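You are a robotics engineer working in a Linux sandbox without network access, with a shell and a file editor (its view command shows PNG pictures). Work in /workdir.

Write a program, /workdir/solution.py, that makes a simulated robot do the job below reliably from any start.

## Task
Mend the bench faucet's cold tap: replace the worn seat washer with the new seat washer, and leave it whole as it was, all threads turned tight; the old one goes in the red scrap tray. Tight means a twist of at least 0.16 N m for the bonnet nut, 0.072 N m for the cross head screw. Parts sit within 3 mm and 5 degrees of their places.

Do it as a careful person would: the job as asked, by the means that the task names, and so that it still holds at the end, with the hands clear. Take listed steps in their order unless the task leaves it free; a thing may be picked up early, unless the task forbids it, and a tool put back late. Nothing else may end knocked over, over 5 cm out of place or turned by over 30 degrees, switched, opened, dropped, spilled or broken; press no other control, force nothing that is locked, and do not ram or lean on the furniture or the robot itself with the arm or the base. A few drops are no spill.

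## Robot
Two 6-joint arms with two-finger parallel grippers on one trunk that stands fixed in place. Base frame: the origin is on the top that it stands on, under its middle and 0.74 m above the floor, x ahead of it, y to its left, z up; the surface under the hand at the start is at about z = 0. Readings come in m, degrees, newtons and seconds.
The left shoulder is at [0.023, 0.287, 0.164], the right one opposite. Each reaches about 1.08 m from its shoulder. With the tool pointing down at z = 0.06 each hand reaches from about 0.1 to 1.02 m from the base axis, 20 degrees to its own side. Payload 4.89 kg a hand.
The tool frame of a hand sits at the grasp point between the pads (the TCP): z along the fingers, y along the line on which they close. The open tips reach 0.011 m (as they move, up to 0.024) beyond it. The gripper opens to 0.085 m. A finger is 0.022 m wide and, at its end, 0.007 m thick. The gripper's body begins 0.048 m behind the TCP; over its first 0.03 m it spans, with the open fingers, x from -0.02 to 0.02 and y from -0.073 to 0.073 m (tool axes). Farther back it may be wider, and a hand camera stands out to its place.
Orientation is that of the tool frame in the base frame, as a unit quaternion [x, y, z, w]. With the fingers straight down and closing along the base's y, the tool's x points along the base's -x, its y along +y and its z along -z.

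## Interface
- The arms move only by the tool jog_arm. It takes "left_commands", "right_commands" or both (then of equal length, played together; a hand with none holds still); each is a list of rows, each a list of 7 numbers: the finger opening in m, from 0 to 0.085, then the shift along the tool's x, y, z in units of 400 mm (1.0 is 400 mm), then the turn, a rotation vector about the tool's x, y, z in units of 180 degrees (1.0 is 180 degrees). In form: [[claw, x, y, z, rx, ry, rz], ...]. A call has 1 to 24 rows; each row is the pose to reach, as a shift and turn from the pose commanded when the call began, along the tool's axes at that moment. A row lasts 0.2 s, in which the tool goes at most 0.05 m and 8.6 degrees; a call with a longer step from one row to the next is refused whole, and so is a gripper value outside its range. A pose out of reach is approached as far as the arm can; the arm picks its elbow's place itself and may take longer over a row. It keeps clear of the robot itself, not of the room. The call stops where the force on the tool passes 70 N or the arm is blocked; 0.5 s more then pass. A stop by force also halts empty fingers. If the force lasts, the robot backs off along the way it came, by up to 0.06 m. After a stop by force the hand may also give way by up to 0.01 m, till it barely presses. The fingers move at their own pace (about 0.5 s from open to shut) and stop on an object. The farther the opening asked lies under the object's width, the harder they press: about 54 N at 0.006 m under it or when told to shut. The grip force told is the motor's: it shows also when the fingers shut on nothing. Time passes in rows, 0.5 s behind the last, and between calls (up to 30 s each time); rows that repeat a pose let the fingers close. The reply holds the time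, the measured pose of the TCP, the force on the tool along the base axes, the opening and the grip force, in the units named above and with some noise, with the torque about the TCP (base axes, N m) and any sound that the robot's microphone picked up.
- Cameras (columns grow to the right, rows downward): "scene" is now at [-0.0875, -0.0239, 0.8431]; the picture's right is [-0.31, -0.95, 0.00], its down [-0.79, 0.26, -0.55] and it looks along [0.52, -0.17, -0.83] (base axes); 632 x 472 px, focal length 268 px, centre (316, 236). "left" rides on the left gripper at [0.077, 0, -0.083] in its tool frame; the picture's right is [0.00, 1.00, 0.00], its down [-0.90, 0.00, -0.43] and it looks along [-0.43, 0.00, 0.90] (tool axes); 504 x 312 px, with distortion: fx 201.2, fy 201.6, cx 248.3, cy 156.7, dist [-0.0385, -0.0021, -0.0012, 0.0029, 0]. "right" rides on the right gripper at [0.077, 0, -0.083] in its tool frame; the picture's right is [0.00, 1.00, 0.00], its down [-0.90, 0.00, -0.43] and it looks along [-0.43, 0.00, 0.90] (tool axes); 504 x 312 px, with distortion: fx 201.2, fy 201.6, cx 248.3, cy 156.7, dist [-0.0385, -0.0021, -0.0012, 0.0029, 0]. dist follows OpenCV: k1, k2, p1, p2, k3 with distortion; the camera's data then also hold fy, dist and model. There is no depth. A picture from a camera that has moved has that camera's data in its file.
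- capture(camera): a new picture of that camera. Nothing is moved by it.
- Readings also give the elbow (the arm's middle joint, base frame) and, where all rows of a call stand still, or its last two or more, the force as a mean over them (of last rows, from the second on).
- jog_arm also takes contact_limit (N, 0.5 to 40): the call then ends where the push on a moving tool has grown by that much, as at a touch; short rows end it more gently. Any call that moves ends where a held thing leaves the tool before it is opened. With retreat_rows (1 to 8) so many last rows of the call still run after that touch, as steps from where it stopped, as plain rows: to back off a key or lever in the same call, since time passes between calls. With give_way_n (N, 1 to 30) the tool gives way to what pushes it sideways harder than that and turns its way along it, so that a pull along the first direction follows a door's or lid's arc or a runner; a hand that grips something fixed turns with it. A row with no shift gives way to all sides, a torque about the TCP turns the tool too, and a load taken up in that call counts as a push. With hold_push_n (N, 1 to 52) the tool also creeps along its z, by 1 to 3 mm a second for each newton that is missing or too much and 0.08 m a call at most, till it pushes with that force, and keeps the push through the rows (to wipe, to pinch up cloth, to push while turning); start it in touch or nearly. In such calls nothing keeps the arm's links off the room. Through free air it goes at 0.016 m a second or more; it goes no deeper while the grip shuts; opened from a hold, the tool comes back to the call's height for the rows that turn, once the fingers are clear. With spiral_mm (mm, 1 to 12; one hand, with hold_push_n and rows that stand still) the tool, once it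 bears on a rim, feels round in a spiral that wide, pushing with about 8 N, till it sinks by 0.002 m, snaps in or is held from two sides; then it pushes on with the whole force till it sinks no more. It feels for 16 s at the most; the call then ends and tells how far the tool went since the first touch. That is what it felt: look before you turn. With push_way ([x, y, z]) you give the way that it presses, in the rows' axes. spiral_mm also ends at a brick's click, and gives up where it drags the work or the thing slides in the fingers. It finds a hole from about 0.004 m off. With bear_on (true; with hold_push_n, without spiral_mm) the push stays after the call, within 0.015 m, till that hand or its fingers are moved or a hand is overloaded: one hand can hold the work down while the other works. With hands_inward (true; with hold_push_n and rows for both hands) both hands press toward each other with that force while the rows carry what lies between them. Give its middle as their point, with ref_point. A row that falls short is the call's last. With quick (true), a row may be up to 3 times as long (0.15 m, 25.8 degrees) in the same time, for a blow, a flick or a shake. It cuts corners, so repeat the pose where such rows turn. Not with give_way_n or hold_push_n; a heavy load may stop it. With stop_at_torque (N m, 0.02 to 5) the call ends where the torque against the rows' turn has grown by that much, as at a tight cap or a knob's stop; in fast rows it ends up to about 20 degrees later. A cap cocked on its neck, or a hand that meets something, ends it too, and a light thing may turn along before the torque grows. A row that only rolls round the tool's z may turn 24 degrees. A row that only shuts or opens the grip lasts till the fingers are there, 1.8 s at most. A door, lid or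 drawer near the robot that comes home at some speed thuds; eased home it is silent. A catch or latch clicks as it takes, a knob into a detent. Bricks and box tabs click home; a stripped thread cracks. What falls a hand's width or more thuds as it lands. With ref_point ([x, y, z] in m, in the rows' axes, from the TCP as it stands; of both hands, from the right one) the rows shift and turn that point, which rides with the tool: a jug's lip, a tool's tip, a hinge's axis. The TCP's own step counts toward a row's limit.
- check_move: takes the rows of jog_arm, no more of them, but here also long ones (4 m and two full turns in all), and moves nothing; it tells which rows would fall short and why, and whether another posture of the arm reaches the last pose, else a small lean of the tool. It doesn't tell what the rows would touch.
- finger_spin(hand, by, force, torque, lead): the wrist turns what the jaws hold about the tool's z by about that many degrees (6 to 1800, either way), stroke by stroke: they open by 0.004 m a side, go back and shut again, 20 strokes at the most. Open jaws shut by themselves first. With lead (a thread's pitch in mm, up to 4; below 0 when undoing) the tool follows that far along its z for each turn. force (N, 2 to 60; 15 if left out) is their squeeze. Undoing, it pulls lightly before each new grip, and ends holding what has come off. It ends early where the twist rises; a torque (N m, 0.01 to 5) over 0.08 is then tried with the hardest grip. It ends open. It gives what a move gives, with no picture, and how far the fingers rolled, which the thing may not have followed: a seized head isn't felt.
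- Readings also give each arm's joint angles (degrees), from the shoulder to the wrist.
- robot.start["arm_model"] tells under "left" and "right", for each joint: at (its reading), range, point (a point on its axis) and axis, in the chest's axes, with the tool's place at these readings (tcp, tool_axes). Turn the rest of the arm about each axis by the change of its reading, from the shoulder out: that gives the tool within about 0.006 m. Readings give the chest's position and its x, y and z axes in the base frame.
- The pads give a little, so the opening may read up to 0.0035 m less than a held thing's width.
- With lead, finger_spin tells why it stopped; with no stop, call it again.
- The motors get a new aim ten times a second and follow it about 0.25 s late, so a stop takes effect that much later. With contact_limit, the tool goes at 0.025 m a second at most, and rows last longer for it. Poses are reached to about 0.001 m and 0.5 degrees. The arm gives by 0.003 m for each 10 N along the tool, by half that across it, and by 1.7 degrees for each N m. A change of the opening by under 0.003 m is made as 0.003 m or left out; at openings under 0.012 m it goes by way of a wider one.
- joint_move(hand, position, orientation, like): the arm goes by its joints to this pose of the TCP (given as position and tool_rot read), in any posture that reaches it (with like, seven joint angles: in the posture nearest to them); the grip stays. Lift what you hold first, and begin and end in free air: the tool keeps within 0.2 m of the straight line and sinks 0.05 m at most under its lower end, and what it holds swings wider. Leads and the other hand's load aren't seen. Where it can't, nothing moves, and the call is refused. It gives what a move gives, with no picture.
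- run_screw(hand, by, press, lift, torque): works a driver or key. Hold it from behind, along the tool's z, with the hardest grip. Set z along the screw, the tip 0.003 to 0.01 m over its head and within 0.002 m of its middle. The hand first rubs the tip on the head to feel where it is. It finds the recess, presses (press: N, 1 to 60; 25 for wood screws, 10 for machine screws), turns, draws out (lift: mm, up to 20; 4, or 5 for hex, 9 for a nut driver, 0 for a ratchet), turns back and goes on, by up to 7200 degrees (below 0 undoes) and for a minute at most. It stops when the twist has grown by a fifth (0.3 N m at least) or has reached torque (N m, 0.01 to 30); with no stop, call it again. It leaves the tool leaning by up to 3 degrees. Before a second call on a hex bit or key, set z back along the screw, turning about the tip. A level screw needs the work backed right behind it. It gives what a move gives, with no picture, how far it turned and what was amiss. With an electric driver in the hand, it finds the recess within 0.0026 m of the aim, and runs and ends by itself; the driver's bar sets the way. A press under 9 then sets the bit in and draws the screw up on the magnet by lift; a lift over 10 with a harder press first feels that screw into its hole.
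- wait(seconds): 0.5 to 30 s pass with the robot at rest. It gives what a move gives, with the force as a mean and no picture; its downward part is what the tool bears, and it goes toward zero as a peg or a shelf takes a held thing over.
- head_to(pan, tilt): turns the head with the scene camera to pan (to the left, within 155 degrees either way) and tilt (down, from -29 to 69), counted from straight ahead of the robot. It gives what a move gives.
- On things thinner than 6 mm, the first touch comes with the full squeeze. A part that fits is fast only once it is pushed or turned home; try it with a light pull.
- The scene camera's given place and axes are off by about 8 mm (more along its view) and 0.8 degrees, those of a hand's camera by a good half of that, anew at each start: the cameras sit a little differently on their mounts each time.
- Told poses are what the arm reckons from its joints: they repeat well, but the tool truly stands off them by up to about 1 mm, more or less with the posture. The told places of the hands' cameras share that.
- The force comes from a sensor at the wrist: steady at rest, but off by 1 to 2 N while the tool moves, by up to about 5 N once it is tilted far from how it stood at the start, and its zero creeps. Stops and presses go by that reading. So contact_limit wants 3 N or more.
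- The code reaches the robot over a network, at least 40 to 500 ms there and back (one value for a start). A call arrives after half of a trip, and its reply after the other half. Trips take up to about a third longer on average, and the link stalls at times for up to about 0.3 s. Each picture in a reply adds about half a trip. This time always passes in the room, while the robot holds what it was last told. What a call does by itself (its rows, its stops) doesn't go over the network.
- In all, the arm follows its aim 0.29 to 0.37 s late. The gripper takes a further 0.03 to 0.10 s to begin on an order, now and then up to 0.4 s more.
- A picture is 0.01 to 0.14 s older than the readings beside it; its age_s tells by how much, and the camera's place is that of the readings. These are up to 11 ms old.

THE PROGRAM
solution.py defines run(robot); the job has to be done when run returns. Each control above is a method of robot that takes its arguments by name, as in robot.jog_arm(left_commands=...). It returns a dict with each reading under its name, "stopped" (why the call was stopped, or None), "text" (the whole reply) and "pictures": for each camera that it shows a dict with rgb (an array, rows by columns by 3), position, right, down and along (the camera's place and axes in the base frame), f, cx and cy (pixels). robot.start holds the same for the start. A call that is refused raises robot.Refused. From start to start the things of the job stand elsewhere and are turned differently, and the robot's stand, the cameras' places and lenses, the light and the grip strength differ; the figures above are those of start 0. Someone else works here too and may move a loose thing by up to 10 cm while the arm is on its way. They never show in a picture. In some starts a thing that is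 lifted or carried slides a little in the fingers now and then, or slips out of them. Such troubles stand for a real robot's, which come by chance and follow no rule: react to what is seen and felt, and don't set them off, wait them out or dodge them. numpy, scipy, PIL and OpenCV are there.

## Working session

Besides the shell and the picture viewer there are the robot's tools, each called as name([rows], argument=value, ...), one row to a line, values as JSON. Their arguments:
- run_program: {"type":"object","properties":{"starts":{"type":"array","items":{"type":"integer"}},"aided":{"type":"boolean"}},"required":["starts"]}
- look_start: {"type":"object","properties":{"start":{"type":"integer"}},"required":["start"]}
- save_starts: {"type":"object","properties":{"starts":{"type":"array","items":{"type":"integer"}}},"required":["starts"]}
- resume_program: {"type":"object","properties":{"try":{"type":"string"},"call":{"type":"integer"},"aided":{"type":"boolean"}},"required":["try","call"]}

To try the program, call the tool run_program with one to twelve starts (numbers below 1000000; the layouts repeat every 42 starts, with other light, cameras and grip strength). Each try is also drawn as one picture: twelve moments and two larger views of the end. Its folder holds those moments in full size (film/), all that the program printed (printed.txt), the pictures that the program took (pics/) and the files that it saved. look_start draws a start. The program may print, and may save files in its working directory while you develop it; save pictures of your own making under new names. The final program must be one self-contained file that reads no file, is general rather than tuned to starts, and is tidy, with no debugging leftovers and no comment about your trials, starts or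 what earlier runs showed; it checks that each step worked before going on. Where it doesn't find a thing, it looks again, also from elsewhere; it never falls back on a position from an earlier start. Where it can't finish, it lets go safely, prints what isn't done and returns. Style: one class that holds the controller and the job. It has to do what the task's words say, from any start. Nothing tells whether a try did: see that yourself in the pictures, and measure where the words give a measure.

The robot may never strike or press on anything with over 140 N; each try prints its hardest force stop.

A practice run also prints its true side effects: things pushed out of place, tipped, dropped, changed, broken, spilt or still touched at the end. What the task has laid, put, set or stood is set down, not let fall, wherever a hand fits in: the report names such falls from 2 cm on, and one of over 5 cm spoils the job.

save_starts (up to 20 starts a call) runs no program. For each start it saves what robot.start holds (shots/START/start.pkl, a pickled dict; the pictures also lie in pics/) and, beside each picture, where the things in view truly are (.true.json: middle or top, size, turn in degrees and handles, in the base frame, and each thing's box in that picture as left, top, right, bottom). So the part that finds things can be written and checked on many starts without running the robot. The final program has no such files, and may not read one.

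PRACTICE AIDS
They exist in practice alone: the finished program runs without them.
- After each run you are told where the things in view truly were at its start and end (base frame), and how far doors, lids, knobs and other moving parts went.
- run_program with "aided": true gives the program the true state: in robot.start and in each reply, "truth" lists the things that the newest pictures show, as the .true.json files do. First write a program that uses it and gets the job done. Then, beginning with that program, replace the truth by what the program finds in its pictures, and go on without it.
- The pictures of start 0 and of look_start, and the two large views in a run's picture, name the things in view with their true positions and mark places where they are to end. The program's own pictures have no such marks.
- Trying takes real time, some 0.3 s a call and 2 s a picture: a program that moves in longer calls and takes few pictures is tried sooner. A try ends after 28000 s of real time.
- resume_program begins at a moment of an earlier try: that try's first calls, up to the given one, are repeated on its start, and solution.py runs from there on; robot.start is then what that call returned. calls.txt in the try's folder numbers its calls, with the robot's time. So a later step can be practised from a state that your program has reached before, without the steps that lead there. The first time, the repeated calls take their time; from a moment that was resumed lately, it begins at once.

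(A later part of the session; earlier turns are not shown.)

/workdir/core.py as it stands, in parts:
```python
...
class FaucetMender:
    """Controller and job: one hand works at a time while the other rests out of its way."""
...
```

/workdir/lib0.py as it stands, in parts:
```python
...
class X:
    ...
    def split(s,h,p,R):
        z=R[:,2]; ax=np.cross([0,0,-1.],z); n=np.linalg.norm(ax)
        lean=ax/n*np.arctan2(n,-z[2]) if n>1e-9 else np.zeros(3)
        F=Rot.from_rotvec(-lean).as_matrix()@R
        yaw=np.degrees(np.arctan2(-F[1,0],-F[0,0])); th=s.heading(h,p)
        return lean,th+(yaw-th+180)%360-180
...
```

run_program(starts=[90,94,97], aided=true)

```text
start 90: the program ran to its end; ended at 1681 s after 835 calls; force stops 0; side effects: none; picture: runs/062_start90/film.png
truly, at the start (base frame, m): bench faucet middle [0.266, 0.115, 0.077], turned -56.0 degrees; new seat washer middle [0.231, 0.325, 0.006], turned 6.0 degrees; fluted cold handle middle [0.319, 0.089, 0.116], turned -56.0 degrees; blue button cap middle [0.319, 0.089, 0.144], turned -56.0 degrees; scrap top [0.318, -0.134, 0.004], turned -96.0 degrees; short cross screwdriver middle [0.423, 0.468, 0.086], turned -90.0 degrees; red scrap tray middle [0.318, -0.134, 0.011], turned -96.0 degrees; faucet parts board middle [0.362, 0.487, 0.03], turned -90.0 degrees; faucet leaflet middle [0.624, 0.096, 0.133], turned -90.0 degrees
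truly, at the end (base frame, m): bench faucet middle [0.266, 0.114, 0.077], turned -56.0 degrees; fluted cold handle middle [0.319, 0.089, 0.116], turned -164.0 degrees; blue button cap middle [0.319, 0.089, 0.144], turned -56.0 degrees; bonnet nut middle [0.319, 0.088, 0.099], turned 89.0 degrees; worn seat washer middle [0.318, -0.134, 0.01], turned -37.0 degrees; scrap top [0.318, -0.134, 0.004], turned -96.0 degrees; short cross screwdriver middle [0.421, 0.467, 0.086], turned -67.0 degrees; faucet leaflet middle [0.624, 0.096, 0.133], turned -90.0 degrees
The cold tap has its new washer and is whole again.

start 94: the program ran to its end; ended at 1221 s after 630 calls; force stops 0; side effects: none; picture: runs/062_start94/film.png
truly, at the start (base frame, m): bench faucet middle [0.238, 0.141, 0.077], turned -54.0 degrees; new seat washer middle [0.205, 0.394, 0.015], turned 97.0 degrees; fluted cold handle middle [0.291, 0.117, 0.116], turned -54.0 degrees; blue button cap middle [0.291, 0.117, 0.144], turned -54.0 degrees; scrap top [0.306, -0.132, 0.004], turned -63.0 degrees; short cross screwdriver middle [0.368, 0.48, 0.086], turned -74.0 degrees; faucet leaflet middle [0.623, 0.133, 0.133], turned -88.0 degrees; faucet parts board middle [0.303, 0.482, 0.03], turned -74.0 degrees; red scrap tray middle [0.306, -0.132, 0.011], turned -63.0 degrees
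truly, at the end (base frame, m): bench faucet middle [0.238, 0.141, 0.077], turned -54.0 degrees; fluted cold handle middle [0.291, 0.117, 0.116], turned 124.0 degrees; blue button cap middle [0.18, 0.02, 0.007], turned -54.0 degrees; scrap top [0.306, -0.132, 0.004], turned -63.0 degrees; short cross screwdriver middle [0.368, 0.472, 0.085], turned -72.0 degrees; faucet parts board middle [0.306, 0.477, 0.03], turned -75.0 degrees; faucet leaflet middle [0.623, 0.133, 0.133], turned -88.0 degrees
Stopped: the screwdriver doesn't go into its stand. Not done: undo the screw and take off the handle; take off the bonnet nut; pull the cartridge; take out the worn washer; put the worn washer in the scrap tray; fit the new washer; fit the cartridge; fit and tighten the bonnet nut; fit the handle; see the screw into the handle; tighten the screw; fit the cap; clear the hand.

start 97: the program ran to its end; ended at 1145 s after 626 calls; force stops 0; side effects: none; picture: runs/062_start97/film.png
truly, at the start (base frame, m): bench faucet middle [0.272, -0.155, 0.077], turned -109.0 degrees; new seat washer middle [0.248, 0.044, 0.006], turned 90.0 degrees; fluted cold handle middle [0.282, -0.212, 0.116], turned -109.0 degrees; blue button cap middle [0.282, -0.212, 0.144], turned -109.0 degrees; scrap top [0.325, -0.439, 0.004], turned -102.0 degrees; short cross screwdriver middle [0.409, 0.19, 0.086], turned -86.0 degrees; red scrap tray middle [0.325, -0.439, 0.011], turned -102.0 degrees; red shop towel middle [0.323, -0.724, 0.018], its own corners [[0.279, -0.715, 0.001], [0.244, -0.782, 0.015], [0.362, -0.872, 0.003], [0.341, -0.597, 0.001]], 33% lying open; faucet leaflet middle [0.629, -0.217, 0.133], turned -89.0 degrees; faucet parts board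 middle [0.346, 0.205, 0.03], turned -86.0 degrees
truly, at the end (base frame, m): bench faucet middle [0.271, -0.155, 0.077], turned -109.0 degrees; new seat washer middle [0.282, -0.212, 0.096], turned 141.0 degrees; fluted cold handle middle [0.282, -0.212, 0.116], turned -108.0 degrees; blue button cap middle [0.282, -0.212, 0.144], turned -108.0 degrees; worn seat washer middle [0.326, -0.438, 0.01], turned 147.0 degrees; scrap top [0.325, -0.439, 0.004], turned -102.0 degrees; faucet leaflet middle [0.629, -0.217, 0.133], turned -89.0 degrees; red scrap tray middle [0.325, -0.439, 0.011], turned -102.0 degrees
The cold tap has its new washer and is whole again.
```

```bash
cd /workdir && grep -n "== call\|!!\|~held\|~moved.*\(board\|faucet\)" runs/062_start94/x_log.txt | cut -c1-150 | head -n 70
```

```text
9:== call 7 t 10 done: survey the bench worker left tap-true [-0.6 -9.2]
42:   ~held 42 new seat washer [-6.3  0.1 22. ] tilt 1 
71:== call 74 t 106 done: lay the new washer ready 
95:== call 98 t 145 done: find the cold tap's axis worker left tap-true [-0.5 -0.3]
104:   ~held 106 blue button cap [ 0.3  0.2 22.4] tilt 0 
114:== call 116 t 172 done: take off the cap 
127:   ~held 129 short cross screwdriver [ 0.9  0.3 38.8] tilt 1 
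133:   ~held 135 short cross screwdriver [ 1.9 -0.1 42.3] tilt 2 (SLID)
189:   ~held 190 short cross screwdriver [ 0.2  0.7 43.9] tilt 0 (SLID)
191:   ~held 191 short cross screwdriver [ 1.1 -1.1 43.1] tilt 0 (SLID)
236:   ~held 235 short cross screwdriver [-0.1  0.6 43.7] tilt 0 (SLID)
238:   ~held 236 short cross screwdriver [ 1.7 -0.  43.8] tilt 0 (SLID)
459:   ~held 456 short cross screwdriver [ 1.2 -0.7 43.4] tilt 3 (SLID)
462:   ~held 458 short cross screwdriver [ 1.4  1.2 42.9] tilt 2 (SLID)
466:   ~held 461 short cross screwdriver [ 2.2 -0.5 44. ] tilt 2 (SLID)
472:   ~held 466 short cross screwdriver [ 0.5  0.7 43.5] tilt 2 (SLID)
475:   ~held 468 short cross screwdriver [ 2.1 -0.9 43.4] tilt 2 (SLID)
484:   ~held 476 short cross screwdriver [ 3.4  0.9 42.3] tilt 8 (SLID)
486:   ~held 477 short cross screwdriver [ 4.5 -0.9 41.9] tilt 9 (SLID)
489:   ~held 479 short cross screwdriver [ 4.1  0.6 43.1] tilt 8 (SLID)
494:   ~held 483 short cross screwdriver [ 5.6 -0.2 42.1] tilt 9 (SLID)
498:   ~held 486 short cross screwdriver [ 4.   0.8 42.1] tilt 9 (SLID)
508:   ~held 495 short cross screwdriver [ 5.5 -0.6 42. ] tilt 9 (SLID)
532:   ~held 519 short cross screwdriver [ 4.   0.7 42.2] tilt 9 (SLID)
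613:   ~held 599 short cross screwdriver [ 2.9  0.5 42.4] tilt 6 (SLID)
625:   ~moved 610 faucet parts board [0.303, 0.482, 0.03] -> [0.306, 0.48, 0.03] yaw -74.0 -74.0 tilt 0
```

```bash
cd /workdir && grep -n "== call\|!!\|~held\|~moved.*\(board\|faucet\)\|~press" runs/062_start90/x_log.txt | cut -c1-150 | head -n 90
```

```text
9:== call 7 t 11 done: survey the bench worker left tap-true [-3.8 -9. ]
43:   ~held 43 new seat washer [-5.  -0.5 22. ] tilt 1 
73:== call 76 t 127 done: lay the new washer ready 
92:== call 95 t 164 done: find the cold tap's axis worker left tap-true [-0.2 -0.6]
101:   ~held 103 blue button cap [-0.2  0.3 22.9] tilt 0 
111:== call 113 t 196 done: take off the cap 
125:   ~held 127 short cross screwdriver [ 0.3  0.  38.1] tilt 1 
211:   ~held 214 short cross screwdriver [ 1.  -0.1 42.1] tilt 1 (SLID)
229:   ~held 232 fluted cold handle [ 0.6  0.3 14.6] tilt 0 
237:== call 241 t 456 done: undo the screw and take off the handle tip [  2.7   0.  107.2]
278:== call 284 t 554 done: take off the bonnet nut worker left tap-true [nan nan]
299:== call 306 t 599 done: pull the cartridge 
316:== call 322 t 630 done: take out the worn washer 
322:   ~held 328 worn seat washer [ 0.3 -0.7 21.6] tilt 0 
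326:== call 331 t 645 done: put the worn washer in the scrap tray 
342:   ~held 346 new seat washer [ 0.8 -0.6 22.2] tilt 0 
357:   ~press_home new washer True -2.4
358:== call 361 t 697 done: fit the new washer 
370:   ~held 372 cold stem cartridge [ 0.5 -0.3  8. ] tilt 0 
383:   ~press_home cartridge True -2.3
384:== call 385 t 739 done: fit the cartridge 
396:   ~held 396 bonnet nut [-0.1 -0.7 19.5] tilt 0 
398:   ~held 398 bonnet nut [-0.   0.2 22.9] tilt 0 (SLID)
410:   ~held 409 bonnet nut [ 0.7 -0.4 22.5] tilt 0 
418:   ~held 416 bonnet nut [ 0.7 -0.3 22.6] tilt 0 
426:   ~held 423 bonnet nut [ 1.3 -0.4 22.9] tilt 0 
434:   ~held 430 bonnet nut [ 0.6 -0.4 22.6] tilt 0 
436:   ~held 431 bonnet nut [-1.4 -0.5 22.8] tilt 0 (SLID)
452:   ~press_home bonnet nut True -0.1
453:== call 446 t 856 done: fit and tighten the bonnet nut worker left tap-true [-0.7  0.5]
465:   ~held 457 fluted cold handle [ 1.1  0.9 15.1] tilt 0 
483:   ~press_home handle True -0.5
484:== call 470 t 898 done: fit the handle 
492:   ~press_home screw True -0.4
493:== call 477 t 909 done: see the screw into the handle 
507:   ~held 491 short cross screwdriver [ 1.5 -0.4 38.5] tilt 2 
518:   ~held 502 short cross screwdriver [ 2.1 -0.5 43.5] tilt 2 (SLID)
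535:   ~held 518 short cross screwdriver [ 0.1  0.2 43.3] tilt 0 (SLID)
628:   ~held 610 short cross screwdriver [ 2.2  0.3 43.4] tilt 5 (SLID)
653:   ~held 634 short cross screwdriver [ 3.8 -0.8 43.1] tilt 7 (SLID)
713:   ~held 693 short cross screwdriver [ 1.  -0.2 43. ] tilt 3 (SLID)
796:   ~held 775 short cross screwdriver [ 3.1 -0.6 43.2] tilt 5 (SLID)
825:== call 804 t 1627 done: tighten the screw tip [  7.1  -0.3 111.7]
839:   ~held 817 blue button cap [ 0.9  0.7 21.9] tilt 0 
854:   ~press_home blue cap True -1.4
855:== call 832 t 1676 done: fit the cap 
858:== call 835 t 1680 done: clear the hand 
```

```bash
cd /workdir && sed -n 115,275p runs/062_start94/x_log.txt | grep -v "~moved\|capture" | cut -c1-128
```

```text
118  174.2 l   181.1    20.5  210.0  -54.5   0.2 F   0.1  -0.2  -0.8 Tz -0.01 g 85.1  0N move<travel<locate_driver<take_driver<u
119  177.7 l   369.4   474.5  218.0  -43.5  -0.0 F   0.0  -0.4   0.2 Tz  0.01 g 85.1  0N move<travel<locate_driver<take_driver<u
121  179.7 l   369.6   474.6  218.8   46.7   0.3 F   0.0   0.1  -0.3 Tz  0.00 g 85.1  0N roll<turn_to<travel<locate_driver<take_
122  180.8 l   369.6   474.6  218.8   46.7   0.3 F   0.0   0.1  -0.4 Tz  0.00 g 85.1  0N move<travel<locate_driver<take_driver<u
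124  182.8 l   370.2   474.8  218.7   46.7  -0.1 F   0.0   0.1  -0.3 Tz  0.00 g 41.2  0N set_fingers<open_for<take_driver<undo_s
125  183.8 l   367.5   481.7  189.7   46.7  -0.2 F   0.4   0.0   0.2 Tz  0.01 g 41.2  0N move<settle<take_driver<undo_screw<take
126  188.1 l   367.6   481.6  123.6   46.7  -0.2 F   0.0   0.2  -0.2 Tz  0.03 g 41.2  0N feel<take_driver<undo_screw<take_off_ha
127  189.6 l   367.5   481.6  123.7   46.7  -0.2 F  -0.1  -0.3   0.1 Tz  0.02 g 41.2  0N set_fingers<open_for<find_flats<take_dr
128  191.2 l   367.6   481.6  123.7   46.2  -0.1 F   0.1   0.1   0.5 Tz  0.01 g 26.0 49N set_fingers<close_on<find_flats<take_dr
129  194.7 l   367.7   481.5  173.8   46.2  -0.1 F  -0.1   0.0  -0.6 Tz -0.01 g 26.0 49N feel<take_driver<undo_screw<take_off_ha
   ~held 129 short cross screwdriver [ 0.9  0.3 38.8] tilt 1 
130  196.0 l   367.4   481.4  233.1   46.1   0.1 F   0.3   0.4  -0.9 Tz -0.02 g 26.0 49N move<take_driver<undo_screw<take_off_ha
133  197.4 l   368.2   481.4  292.2   46.1   0.1 F   0.1   0.3  -1.0 Tz -0.02 g 26.0 49N move<travel<screw_strokes<undo_screw<ta
134  201.1 l   325.7   293.4  291.9  -73.6  -0.2 F  -0.3   0.3  -0.5 Tz  0.01 g 26.0 49N move<travel<screw_strokes<undo_screw<ta
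135  204.8 l   287.2   117.0  291.3 -185.3  -0.1 F  -0.1   0.6  -0.3 Tz  0.00 g 26.0 49N move<travel<screw_strokes<undo_screw<ta
   ~held 135 short cross screwdriver [ 1.9 -0.1 42.3] tilt 2 (SLID)
136  205.8 l   285.3   103.8  266.5 -185.3  -0.1 F   0.0  -0.2  -0.7 Tz  0.01 g 26.0 48N move<settle<touch_down<gauge_tip<screw_
137  207.6 l   285.6   103.7  251.1 -185.2  -0.0 F   0.4  -0.3   0.7 Tz  0.01 g 26.0 48N feel<touch_down<gauge_tip<screw_strokes
138  208.9 l   285.1   103.8  268.9 -185.3  -0.1 F   0.3   0.1  -0.6 Tz  0.00 g 26.0 49N move<rise<gauge_tip<screw_strokes<undo_
139  210.0 l   286.3   117.6  260.9 -185.3  -0.1 F   0.1  -0.3  -0.5 Tz  0.01 g 26.0 49N move<settle<screw_stroke<screw_strokes<
140  211.7 l   287.0   117.6  249.4 -185.2   0.1 F  -0.5   0.7   6.9 Tz  0.01 g 26.0 49N screw_stroke<screw_strokes<undo_screw<t
141  216.5 l   290.5   120.8  248.8   84.7   0.2 F   0.4  -0.1   2.8 Tz  0.00 g 26.0 49N roll<screw_stroke<screw_strokes<undo_sc
142  218.0 l   290.7   121.1  261.3   84.5   0.2 F   0.4  -0.1  -1.3 Tz -0.01 g 26.0 49N lift_tip<screw_strokes<undo_screw<take_
143  222.5 l   286.6   117.3  261.0 -185.3   0.0 F   0.3  -0.2  -0.7 Tz  0.01 g 26.0 49N roll<screw_strokes<undo_screw<take_off_
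144  223.6 l   285.9   103.9  270.9 -185.3   0.0 F   0.6   0.3  -0.9 Tz -0.01 g 26.0 49N move<settle<touch_down<gauge_tip<screw_
145  225.6 l   286.1   103.3  250.7 -185.3   0.0 F  -0.3  -0.5   0.8 Tz  0.02 g 26.0 49N feel<touch_down<gauge_tip<screw_strokes
146  226.9 l   285.0   103.4  269.3 -185.3   0.0 F   0.5   0.9  -1.1 Tz -0.01 g 26.0 49N move<rise<gauge_tip<screw_strokes<undo_
147  227.9 l   286.7   117.7  260.3 -185.3   0.0 F   0.1  -0.1  -0.4 Tz  0.01 g 26.0 49N move<settle<screw_stroke<screw_strokes<
148  229.6 l   287.2   117.3  248.9 -185.3   0.1 F  -0.9   0.5   6.3 Tz  0.01 g 26.0 48N screw_stroke<screw_strokes<undo_screw<t
149  234.1 l   290.9   120.9  249.5   84.5   0.2 F   0.3   0.1   7.2 Tz  0.00 g 26.0 49N roll<screw_stroke<screw_strokes<undo_sc
150  235.8 l   290.8   120.8  261.3   84.5   0.2 F   0.4  -0.2  -1.0 Tz -0.01 g 26.0 49N lift_tip<screw_strokes<undo_screw<take_
151  240.2 l   286.1   117.4  261.8 -185.3   0.1 F  -0.1  -0.1  -0.7 Tz  0.00 g 26.0 49N roll<screw_strokes<undo_screw<take_off_
152  241.3 l   284.7   103.9  270.6 -185.2   0.1 F   0.3   0.4  -0.9 Tz  0.00 g 26.0 49N move<settle<touch_down<gauge_tip<screw_
153  242.4 l   285.6   104.1  270.4 -185.2   0.1 F   0.5   0.0  -0.8 Tz  0.00 g 26.0 49N move<settle<touch_down<gauge_tip<screw_
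154  244.4 l   285.6   103.9  250.6 -185.2   0.1 F   0.2  -0.1   0.6 Tz  0.01 g 26.0 49N feel<touch_down<gauge_tip<screw_strokes
155  245.7 l   285.4   104.1  269.0 -185.2   0.1 F   0.0  -0.5  -1.1 Tz -0.02 g 26.0 49N move<rise<gauge_tip<screw_strokes<undo_
156  246.7 l   286.6   117.0  261.3 -185.7   0.0 F   0.2  -0.3  -0.3 Tz  0.00 g 26.0 49N move<settle<screw_stroke<screw_strokes<
157  248.4 l   286.8   117.1  249.5 -185.7   0.1 F   0.1   0.7   5.8 Tz  0.01 g 26.0 49N screw_stroke<screw_strokes<undo_screw<t
158  252.9 l   291.1   120.3  250.0   84.3   0.1 F   0.3   0.1   5.0 Tz -0.01 g 26.0 48N roll<screw_stroke<screw_strokes<undo_sc
159  254.4 l   290.9   120.3  262.0   84.3   0.1 F   0.3   0.1  -1.1 Tz -0.01 g 26.0 49N lift_tip<screw_strokes<undo_screw<take_
160  258.8 l   286.9   117.1  262.1 -185.4   0.0 F   0.5   0.0  -0.6 Tz  0.00 g 26.0 48N roll<screw_strokes<undo_screw<take_off_
161  259.9 l   285.8   103.5  270.8 -185.3   0.0 F   0.3   0.6  -1.0 Tz -0.01 g 26.0 49N move<settle<touch_down<gauge_tip<screw_
162  262.1 l   286.0   103.0  250.7 -185.3   0.0 F   0.7  -0.3   1.0 Tz  0.02 g 26.0 48N feel<touch_down<gauge_tip<screw_strokes
163  263.3 l   285.3   104.1  268.9 -185.3   0.0 F  -0.1   0.1  -1.3 Tz  0.00 g 26.0 49N move<rise<gauge_tip<screw_strokes<undo_
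164  264.4 l   286.7   116.6  262.0 -185.3   0.0 F   0.4   0.0  -0.7 Tz  0.00 g 26.0 49N move<settle<screw_stroke<screw_strokes<
165  266.1 l   286.8   117.2  250.0 -185.3   0.1 F  -0.3   0.3   5.6 Tz  0.02 g 26.0 48N screw_stroke<screw_strokes<undo_screw<t
166  270.6 l   291.1   120.3  250.7   84.6   0.0 F   0.5   0.1   4.8 Tz -0.01 g 26.0 49N roll<screw_stroke<screw_strokes<undo_sc
167  272.0 l   291.3   120.2  262.6   84.6   0.0 F   0.1   0.0  -0.9 Tz  0.00 g 26.0 49N lift_tip<screw_strokes<undo_screw<take_
168  276.5 l   287.3   117.3  262.7 -185.2   0.0 F   0.1  -0.1  -0.8 Tz  0.01 g 26.0 49N roll<screw_strokes<undo_screw<take_off_
169  277.6 l   285.9   104.3  270.6 -185.2   0.0 F   0.5   0.5  -0.7 Tz -0.01 g 26.0 49N move<settle<touch_down<gauge_tip<screw_
170  278.6 l   285.9   104.3  270.6 -185.2   0.0 F   0.2   0.2  -0.8 Tz -0.01 g 26.0 48N move<settle<touch_down<gauge_tip<screw_
171  279.7 l   286.2   103.5  270.3 -185.7   0.0 F   0.2   0.1  -0.8 Tz -0.01 g 26.0 49N move<settle<touch_down<gauge_tip<screw_
172  281.6 l   286.1   102.7  252.2 -185.7   0.0 F   0.0  -0.6   1.0 Tz  0.00 g 26.0 49N feel<touch_down<gauge_tip<screw_strokes
173  282.9 l   285.7   103.5  270.3 -185.7   0.0 F   0.4   0.3  -1.0 Tz -0.02 g 26.0 49N move<rise<gauge_tip<screw_strokes<undo_
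174  284.0 l   287.1   117.2  264.6 -185.2   0.0 F  -0.1  -0.1  -0.7 Tz  0.00 g 26.0 49N move<settle<screw_stroke<screw_strokes<
175  285.7 l   287.4   117.4  255.1 -185.2  -0.1 F  -1.6   0.7  14.2 Tz  0.01 g 26.0 48N screw_stroke<screw_strokes<undo_screw<t
176  290.1 l   290.9   121.0  255.7   85.1   0.3 F  -0.6   0.5  13.2 Tz -0.01 g 26.0 48N roll<screw_stroke<screw_strokes<undo_sc
177  291.8 l   290.8   120.9  267.6   85.1   0.2 F   0.0  -0.2  -0.6 Tz -0.02 g 26.0 49N lift_tip<screw_strokes<undo_screw<take_
178  296.3 l   286.9   117.2  267.4 -185.0  -0.1 F   0.5  -0.1  -0.9 Tz  0.00 g 26.0 49N roll<screw_strokes<undo_screw<take_off_
179  297.4 l   285.2   104.4  272.0 -185.0  -0.1 F   0.2   0.0  -0.8 Tz -0.01 g 26.0 49N move<settle<touch_down<gauge_tip<screw_
180  298.4 l   285.2   104.4  272.0 -185.0  -0.1 F   0.3   0.0  -0.7 Tz  0.00 g 26.0 49N move<settle<touch_down<gauge_tip<screw_
181  299.5 l   286.2   104.2  272.6 -185.0  -0.1 F   0.1   0.1  -0.9 Tz -0.02 g 26.0 48N move<settle<touch_down<gauge_tip<screw_
182  300.6 l   286.1   104.1  272.6 -185.0  -0.1 F   0.1   0.1  -1.1 Tz -0.01 g 26.0 49N move<settle<touch_down<gauge_tip<screw_
183  302.7 l   285.7   103.1  252.3 -185.0  -0.1 F   0.2  -0.3   0.7 Tz  0.00 g 26.0 49N feel<touch_down<gauge_tip<screw_strokes
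184  304.0 l   285.3   103.4  269.8 -185.5   0.3 F   0.1   0.2  -0.9 Tz -0.02 g 26.0 48N move<rise<gauge_tip<screw_strokes<undo_
185  305.1 l   285.7   117.8  264.2 -185.5   0.3 F   0.4  -0.2  -1.0 Tz -0.01 g 26.0 49N move<settle<screw_stroke<screw_strokes<
186  306.2 l   285.8   117.8  264.0 -185.5  -0.1 F   0.6  -0.3  -0.7 Tz -0.01 g 26.0 49N move<settle<screw_stroke<screw_strokes<
187  307.2 l   285.8   117.8  264.0 -185.5  -0.1 F   0.5  -0.3  -1.0 Tz -0.01 g 26.0 49N move<settle<screw_stroke<screw_strokes<
188  308.3 l   285.0   116.7  264.6 -185.5  -0.1 F   0.2   0.0  -1.0 Tz -0.01 g 26.0 49N move<settle<screw_stroke<screw_strokes<
189  310.0 l   285.4   116.7  255.8 -185.0  -0.1 F  -1.8   0.3  13.6 Tz -0.01 g 26.0 49N screw_stroke<screw_strokes<undo_screw<t
190  313.5 l   294.6   113.1  255.9  -44.5   0.1 F  -1.1   0.3  12.2 Tz -0.02 g 26.0 49N roll<screw_stroke<screw_strokes<undo_sc
   ~held 190 short cross screwdriver [ 0.2  0.7 43.9] tilt 0 (SLID)
191  316.8 l   291.1   121.9  256.1   84.8  -0.3 F  -0.8   0.2  13.6 Tz -0.01 g 26.0 49N roll<screw_stroke<screw_strokes<undo_sc
   ~held 191 short cross screwdriver [ 1.1 -1.1 43.1] tilt 0 (SLID)
192  318.4 l   291.0   121.7  268.0   84.8  -0.3 F   0.2   0.0  -1.0 Tz -0.02 g 26.0 49N lift_tip<screw_strokes<undo_screw<take_
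193  321.9 l   293.0   112.6  268.6  -55.9   0.2 F  -0.2   0.5  -1.2 Tz -0.02 g 26.0 49N roll<screw_strokes<undo_screw<take_off_
194  325.2 l   284.9   116.8  268.0 -184.9   0.1 F   0.4   0.1  -0.5 Tz -0.01 g 26.0 48N roll<screw_strokes<undo_screw<take_off_
195  326.3 l   284.5   103.3  271.9 -184.8   0.1 F   0.3   0.3  -0.9 Tz -0.02 g 26.0 49N move<settle<touch_down<gauge_tip<screw_
196  328.3 l   284.7   102.9  252.1 -185.3   0.1 F   0.4   0.5   0.8 Tz  0.00 g 26.0 49N feel<touch_down<gauge_tip<screw_strokes
197  329.5 l   284.1   104.2  270.0 -185.3  -0.2 F   0.7   0.1  -1.0 Tz -0.02 g 26.0 49N move<rise<gauge_tip<screw_strokes<undo_
198  330.6 l   287.9   116.7  264.1 -185.3  -0.2 F  -0.1  -0.1  -0.6 Tz  0.00 g 26.0 49N move<settle<screw_stroke<screw_strokes<
199  332.3 l   288.1   117.1  256.0 -185.3  -0.3 F  -1.2   1.8  15.8 Tz  0.00 g 26.0 49N screw_stroke<screw_strokes<undo_screw<t
200  335.8 l   290.9   119.3  256.7   84.7  -0.3 F  -1.0   1.6  15.3 Tz -0.03 g 26.0 49N roll<screw_stroke<screw_strokes<undo_sc
201  337.4 l   290.4   119.3  268.6   84.7  -0.1 F   0.4   0.2  -0.8 Tz -0.02 g 26.0 48N lift_tip<screw_strokes<undo_screw<take_
202  340.9 l   287.9   117.3  269.1 -185.2   0.0 F   0.5   0.1  -0.9 Tz -0.02 g 26.0 49N roll<screw_strokes<undo_screw<take_off_
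203  342.0 l   286.9   103.8  271.7 -185.2   0.0 F   0.1   0.9  -0.9 Tz -0.01 g 26.0 48N move<settle<touch_down<gauge_tip<screw_
204  344.0 l   286.9   103.2  252.2 -185.2   0.0 F   0.3   0.0   0.9 Tz -0.01 g 26.0 49N feel<touch_down<gauge_tip<screw_strokes
205  345.3 l   286.7   104.0  270.0 -185.2   0.0 F   0.0   0.5  -1.2 Tz -0.03 g 26.0 48N move<rise<gauge_tip<screw_strokes<undo_
206  346.4 l   287.4   119.2  264.6 -185.6   0.0 F   0.3  -0.1  -0.8 Tz -0.01 g 26.0 49N move<settle<screw_stroke<screw_strokes<
207  347.5 l   287.4   119.1  264.6 -185.6  -0.1 F   0.1  -0.2  -0.8 Tz  0.00 g 26.0 49N move<settle<screw_stroke<screw_strokes<
208  348.6 l   287.3   119.1  264.4 -185.0  -0.1 F   0.5   0.1  -0.3 Tz -0.01 g 26.0 49N move<settle<screw_stroke<screw_strokes<
209  350.2 l   287.6   118.8  256.7 -185.0  -0.2 F  -1.8   1.8  18.8 Tz -0.01 g 26.0 49N screw_stroke<screw_strokes<undo_screw<t
210  351.9 l   287.4   118.2  268.5 -185.0  -0.1 F   0.4   0.4  -1.1 Tz -0.02 g 26.0 48N lift_tip<screw_strokes<undo_screw<take_
211  353.2 l   287.4   118.2  268.5 -185.0   0.0 F  -0.1   0.2  -1.0 Tz -0.02 g 26.0 49N roll<screw_strokes<undo_screw<take_off_
212  354.3 l   286.3   104.8  271.6 -185.0   0.0 F  -0.1   0.5  -0.6 Tz -0.02 g 26.0 49N move<settle<touch_down<gauge_tip<screw_
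213  355.4 l   286.3   104.7  272.5 -185.0   0.0 F   0.4   0.3  -0.6 Tz -0.02 g 26.0 49N move<settle<touch_down<gauge_tip<screw_
214  357.5 l   286.2   104.6  252.2 -185.0  -0.1 F   0.5   0.1   0.7 Tz -0.01 g 26.0 49N feel<touch_down<gauge_tip<screw_strokes
215  358.8 l   285.7   105.7  270.3 -185.5   0.2 F   0.3   0.4  -0.9 Tz -0.02 g 26.0 49N move<rise<gauge_tip<screw_strokes<undo_
216  359.9 l   286.5   115.1  264.1 -185.5   0.1 F   0.3  -0.4  -0.4 Tz -0.01 g 26.0 49N move<settle<screw_stroke<screw_strokes<
217  361.6 l   286.6   115.5  256.7 -185.5   0.2 F  -1.3   1.4  18.1 Tz  0.00 g 26.0 49N screw_stroke<screw_strokes<undo_screw<t
218  363.2 l   286.4   115.6  268.9 -185.5   0.3 F   0.5   0.3  -0.6 Tz -0.03 g 26.0 49N lift_tip<screw_strokes<undo_screw<take_
219  364.5 l   286.5   115.6  268.9 -185.5   0.3 F   0.3   0.1  -0.5 Tz -0.03 g 26.0 48N roll<screw_strokes<undo_screw<take_off_
220  365.6 l   285.2   102.5  272.0 -185.5   0.3 F   0.5   0.2  -0.6 Tz -0.01 g 26.0 49N move<settle<touch_down<gauge_tip<screw_
221  367.9 l   284.8   101.6  247.8 -185.6   0.3 F   0.3   0.1  -0.8 Tz -0.02 g 26.0 49N feel<touch_down<gauge_tip<screw_strokes
222  369.2 l   284.9   101.2  265.2 -185.6   0.0 F   0.2  -0.2  -1.0 Tz -0.02 g 26.0 49N move<rise<gauge_tip<screw_strokes<undo_
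223  370.3 l   287.0   115.1  259.7 -185.0   0.0 F   0.5  -0.3  -0.7 Tz  0.00 g 26.0 49N move<settle<screw_stroke<screw_strokes<
224  371.9 l   287.2   115.6  256.7 -185.2  -0.2 F  -3.0   1.3  28.3 Tz  0.00 g 26.0 49N screw_stroke<screw_strokes<undo_screw<t
225  373.8 l   286.9   115.9  268.9 -185.0   0.2 F   0.6   0.5  -1.0 Tz -0.03 g 26.0 48N lift_tip<screw_strokes<undo_screw<take_
226  375.1 l   286.9   115.9  268.9 -185.0   0.2 F   0.4   0.4  -1.2 Tz -0.03 g 26.0 49N roll<screw_strokes<undo_screw<take_off_
227  376.2 l   285.7   102.2  267.5 -185.0   0.2 F   0.7   0.4  -0.3 Tz -0.01 g 26.0 48N move<settle<touch_down<gauge_tip<screw_
228  378.2 l   285.5   101.5  248.3 -185.2   0.0 F   0.4  -0.2  -0.8 Tz -0.01 g 26.0 49N feel<touch_down<gauge_tip<screw_strokes
229  379.5 l   284.9   102.3  266.1 -185.0  -0.1 F   0.6  -0.4  -0.7 Tz -0.03 g 26.0 48N move<rise<gauge_tip<screw_strokes<undo_
230  380.5 l   284.3   117.8  260.5 -185.6  -0.1 F   0.2  -0.2  -0.9 Tz -0.01 g 26.0 49N move<settle<screw_stroke<screw_strokes<
231  382.2 l   283.4   118.2  248.9 -185.6  -0.6 F  -4.1   0.8   8.6 Tz -0.01 g 26.0 49N screw_stroke<screw_strokes<undo_screw<t
232  386.3 l   295.1   111.5  248.7  -50.7  -0.4 F  -2.7  -4.1   7.5 Tz  0.00 g 26.0 49N roll<screw_stroke<screw_strokes<undo_sc
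233  390.4 l   292.7   123.8  248.9   84.3  -0.1 F   1.7   1.1   5.1 Tz -0.01 g 26.0 49N roll<screw_stroke<screw_strokes<undo_sc
234  391.8 l   291.5   123.6  260.7   84.3   0.0 F   0.8   0.0  -1.0 Tz -0.03 g 26.0 49N lift_tip<screw_strokes<undo_screw<take_
235  396.3 l   292.4   110.6  260.7  -50.4   0.1 F   0.8   0.2  -0.7 Tz -0.01 g 26.0 48N roll<screw_strokes<undo_screw<take_off_
   ~held 235 short cross screwdriver [-0.1  0.6 43.7] tilt 0 (SLID)
236  400.8 l   282.1   118.8  260.8 -185.3   0.2 F   0.9  -0.1  -0.4 Tz -0.01 g 26.0 49N roll<screw_strokes<undo_screw<take_off_
   ~held 236 short cross screwdriver [ 1.7 -0.  43.8] tilt 0 (SLID)
237  401.9 l   282.2   105.5  268.1 -185.3   0.2 F   0.8   0.4  -0.4 Tz -0.02 g 26.0 49N move<settle<touch_down<gauge_tip<screw_
238  403.6 l   281.9   105.2  252.3 -185.3   0.1 F   0.3   0.1   1.0 Tz  0.00 g 26.0 49N feel<touch_down<gauge_tip<screw_strokes
239  404.9 l   282.0   106.1  270.3 -185.3  -0.1 F   0.6   0.1  -1.1 Tz -0.02 g 26.0 49N move<rise<gauge_tip<screw_strokes<undo_
240  406.0 l   283.9   119.5  265.0 -185.3  -0.1 F   0.1   0.0  -0.7 Tz -0.01 g 26.0 49N move<settle<screw_stroke<screw_strokes<
241  407.1 l   283.9   119.4  265.0 -185.3  -0.1 F   0.3   0.0  -0.7 Tz -0.01 g 26.0 49N move<settle<screw_stroke<screw_strokes<
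242  408.7 l   283.7   118.8  250.2 -185.3  -0.3 F  -0.6   0.2  -0.5 Tz -0.01 g 26.0 49N screw_stroke<screw_strokes<undo_screw<t
243  413.2 l   294.1   110.2  250.2  -50.4  -0.3 F   0.3   0.1  -0.7 Tz -0.02 g 26.0 49N roll<screw_stroke<screw_strokes<undo_sc
244  417.7 l   293.4   123.8  251.0   84.5  -0.1 F   1.7   1.6  -0.7 Tz -0.01 g 26.0 48N roll<screw_stroke<screw_strokes<undo_sc
245  419.1 l   292.9   123.7  263.1   84.4  -0.0 F   0.3   0.3  -0.8 Tz -0.02 g 26.0 49N lift_tip<screw_strokes<undo_screw<take_
246  423.6 l   294.3   110.0  262.5  -50.3  -0.0 F   1.0   0.7  -0.5 Tz -0.01 g 26.0 49N roll<screw_strokes<undo_screw<take_off_
247  428.1 l   283.5   119.1  263.0 -185.4   0.0 F   0.2   0.1  -1.1 Tz -0.01 g 26.0 49N roll<screw_strokes<undo_screw<take_off_
248  429.2 l   281.9   106.0  272.4 -185.4   0.0 F   0.8   0.4  -0.7 Tz -0.02 g 26.0 49N move<settle<touch_down<gauge_tip<screw_
249  431.3 l   282.1   105.3  252.2 -185.4   0.0 F   0.8  -0.1   0.8 Tz  0.00 g 26.0 49N feel<touch_down<gauge_tip<screw_strokes
250  432.6 l   282.1   105.0  270.3 -185.4  -0.1 F   0.9   0.3  -0.7 Tz -0.03 g 26.0 49N move<rise<gauge_tip<screw_strokes<undo_
251  433.6 l   282.7   119.1  264.6 -185.4  -0.1 F   0.5  -0.6  -0.3 Tz -0.02 g 26.0 49N move<settle<screw_stroke<screw_strokes<
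252  434.7 l   282.6   119.0  264.6 -185.4  -0.1 F   0.5   0.0  -0.5 Tz -0.01 g 26.0 49N move<settle<screw_stroke<screw_strokes<
253  436.4 l   282.4   119.0  250.7 -185.4   0.1 F   0.5   0.1  -0.2 Tz -0.01 g 26.0 49N screw_stroke<screw_strokes<undo_screw<t
254  440.9 l   295.3   108.9  250.8  -50.2  -0.2 F   0.0   0.1  -0.4 Tz -0.02 g 26.0 48N roll<screw_stroke<screw_strokes<undo_sc
255  445.3 l   293.1   124.9  251.2   84.6  -0.2 F   0.8   0.6  -1.2 Tz -0.01 g 26.0 49N roll<screw_stroke<screw_strokes<undo_sc
256  446.8 l   293.3   125.0  263.4   84.6  -0.2 F   0.3   0.6  -1.0 Tz -0.03 g 26.0 49N lift_tip<screw_strokes<undo_screw<take_
257  451.3 l   295.3   109.2  263.5  -50.3  -0.2 F   0.4   0.6  -0.5 Tz -0.01 g 26.0 49N roll<screw_strokes<undo_screw<take_off_
258  455.8 l   282.1   119.2  263.7 -185.0   0.0 F   0.3   0.5  -1.3 Tz -0.01 g 26.0 49N roll<screw_strokes<undo_screw<take_off_
259  456.8 l   280.4   105.3  271.7 -185.0   0.0 F   0.4   0.5  -1.0 Tz -0.02 g 26.0 49N move<settle<touch_down<gauge_tip<screw_
260  458.8 l   281.0   105.3  252.2 -185.0  -0.1 F  -0.2   0.0   1.2 Tz  0.00 g 26.0 49N feel<touch_down<gauge_tip<screw_strokes
261  460.1 l   281.0   105.1  270.1 -185.0   0.0 F   0.5   0.3  -0.7 Tz -0.02 g 26.0 49N move<rise<gauge_tip<screw_strokes<undo_
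262  461.2 l   284.8   119.0  265.0 -185.4   0.5 F   0.2   0.2  -0.6 Tz -0.01 g 26.0 49N move<settle<screw_stroke<screw_strokes<
263  462.8 l   285.1   118.9  256.9 -185.5   0.2 F  -1.5   1.6  16.0 Tz -0.01 g 26.0 48N screw_stroke<screw_strokes<undo_screw<t
264  464.5 l   285.0   118.8  268.5 -185.4   0.5 F   0.5   0.2  -0.9 Tz -0.02 g 26.0 48N lift_tip<screw_strokes<undo_screw<take_
265  465.8 l   285.0   118.8  268.4 -185.4   0.3 F   0.5   0.3  -0.9 Tz -0.03 g 26.0 49N roll<screw_strokes<undo_screw<take_off_
266  466.9 l   283.8   105.8  272.3 -185.4   0.3 F   0.4   0.5  -0.8 Tz -0.01 g 26.0 49N move<settle<touch_down<gauge_tip<screw_
267  469.0 l   283.4   105.3  252.2 -185.4   0.3 F   0.3   0.1   1.0 Tz  0.00 g 26.0 49N feel<touch_down<gauge_tip<screw_strokes
268  470.2 l   283.5   105.2  270.5 -185.5  -0.2 F   0.6   0.3  -0.8 Tz -0.04 g 26.0 48N move<rise<gauge_tip<screw_strokes<undo_
269  471.3 l   284.1   120.9  264.8 -185.5  -0.2 F   0.2   0.6  -0.8 Tz -0.01 g 26.0 49N move<settle<screw_stroke<screw_strokes<
270  473.0 l   283.8   121.0  250.6 -185.5  -0.2 F  -0.1   0.9  -0.3 Tz  0.00 g 26.0 49N screw_stroke<screw_strokes<undo_screw<t
271  477.5 l   293.0   109.1  250.4  -50.4   0.0 F   0.9  -0.8  -0.7 Tz -0.01 g 26.0 49N roll<screw_stroke<screw_strokes<undo_sc
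272  481.9 l   294.3   123.9  250.8   84.4   0.0 F   1.1   0.5  -0.8 Tz  0.00 g 26.0 49N roll<screw_stroke<screw_strokes<undo_sc
273  483.4 l   294.2   123.9  262.4   84.4   0.0 F   0.7   0.6  -0.8 Tz -0.03 g 26.0 49N lift_tip<screw_strokes<undo_screw<take_
```

```bash
cd /workdir && cat > v/tips.py <<'E'
import sys; sys.path.insert(0,'.')
import json,glob,cv2,numpy as np,re
from core import *
J=FaucetMender.__new__(FaucetMender)
tiles=[]
for run in sorted(glob.glob('runs/061_*'))+sorted(glob.glob('runs/062_*')):
    got=[]
    for f in sorted(glob.glob(run+'/pics/*_left.png')+glob.glob(run+'/pics/*_right.png')):
        if '/000_' in f: continue
        im=cv2.imread(f); c=im[95:135,240:258].astype(float).reshape(-1,3)
        c=im[175:215,238:262].astype(float).mean((0,1))
        if c[2]>1.8*c[0] and c[1]>1.7*c[0] and c[1]>0.7*c[2] and c[2]>70: got.append((f,im))
    print(run,[f[-13:] for f,_ in got])
    for f,im in got[:2]:
        t=cv2.resize(im[110:230,215:285],None,fx=3,fy=3,interpolation=cv2.INTER_CUBIC); cv2.putText(t,f[5:8]+f[14:16]+'/'+f.split('/')[-1][:4],(2,12),0,0.45,(255,255,255)); tiles.append(t)
tiles=tiles[:27]; tiles+=[tiles[0]*0]*(-len(tiles)%9)
cv2.imwrite('v/tips.png',np.vstack([np.hstack(tiles[i:i+9]) for i in range(0,len(tiles),9)]))
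E
python v/tips.py
```

```text
runs/061_start86 ['154_right.png', '247_right.png', '533_right.png', '629_right.png']
runs/061_start87 ['164_right.png', '274_right.png', '575_right.png', '667_right.png']
runs/061_start88 ['/042_left.png', '/153_left.png', '/250_left.png', '/528_left.png', '/638_left.png']
runs/061_start89 ['/037_left.png', '/152_left.png', '/255_left.png', '/544_left.png', '/634_left.png', '/663_left.png']
runs/061_start90 ['/206_left.png', '/304_left.png']
runs/061_start91 ['150_right.png', '244_right.png', '534_right.png', '628_right.png']
runs/061_start92 ['/154_left.png', '/259_left.png', '/554_left.png', '/654_left.png']
runs/061_start93 ['161_right.png', '259_right.png', '559_right.png', '650_right.png']
runs/061_start94 ['/159_left.png', '/257_left.png']
runs/061_start95 ['165_right.png', '261_right.png', '563_right.png', '665_right.png']
runs/061_start96 ['/159_left.png', '/257_left.png', '/539_left.png', '/647_left.png']
runs/061_start97 ['070_right.png', '100_right.png', '129_right.png', '153_right.png', '168_right.png', '259_right.png', '669_right.png']
runs/062_start90 ['/159_left.png', '/257_left.png', '/549_left.png', '/863_left.png']
runs/062_start94 ['/159_left.png', '/571_left.png', '/607_left.png', '/637_left.png', '/664_left.png']
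runs/062_start97 ['155_right.png', '253_right.png', '553_right.png', '648_right.png']
```

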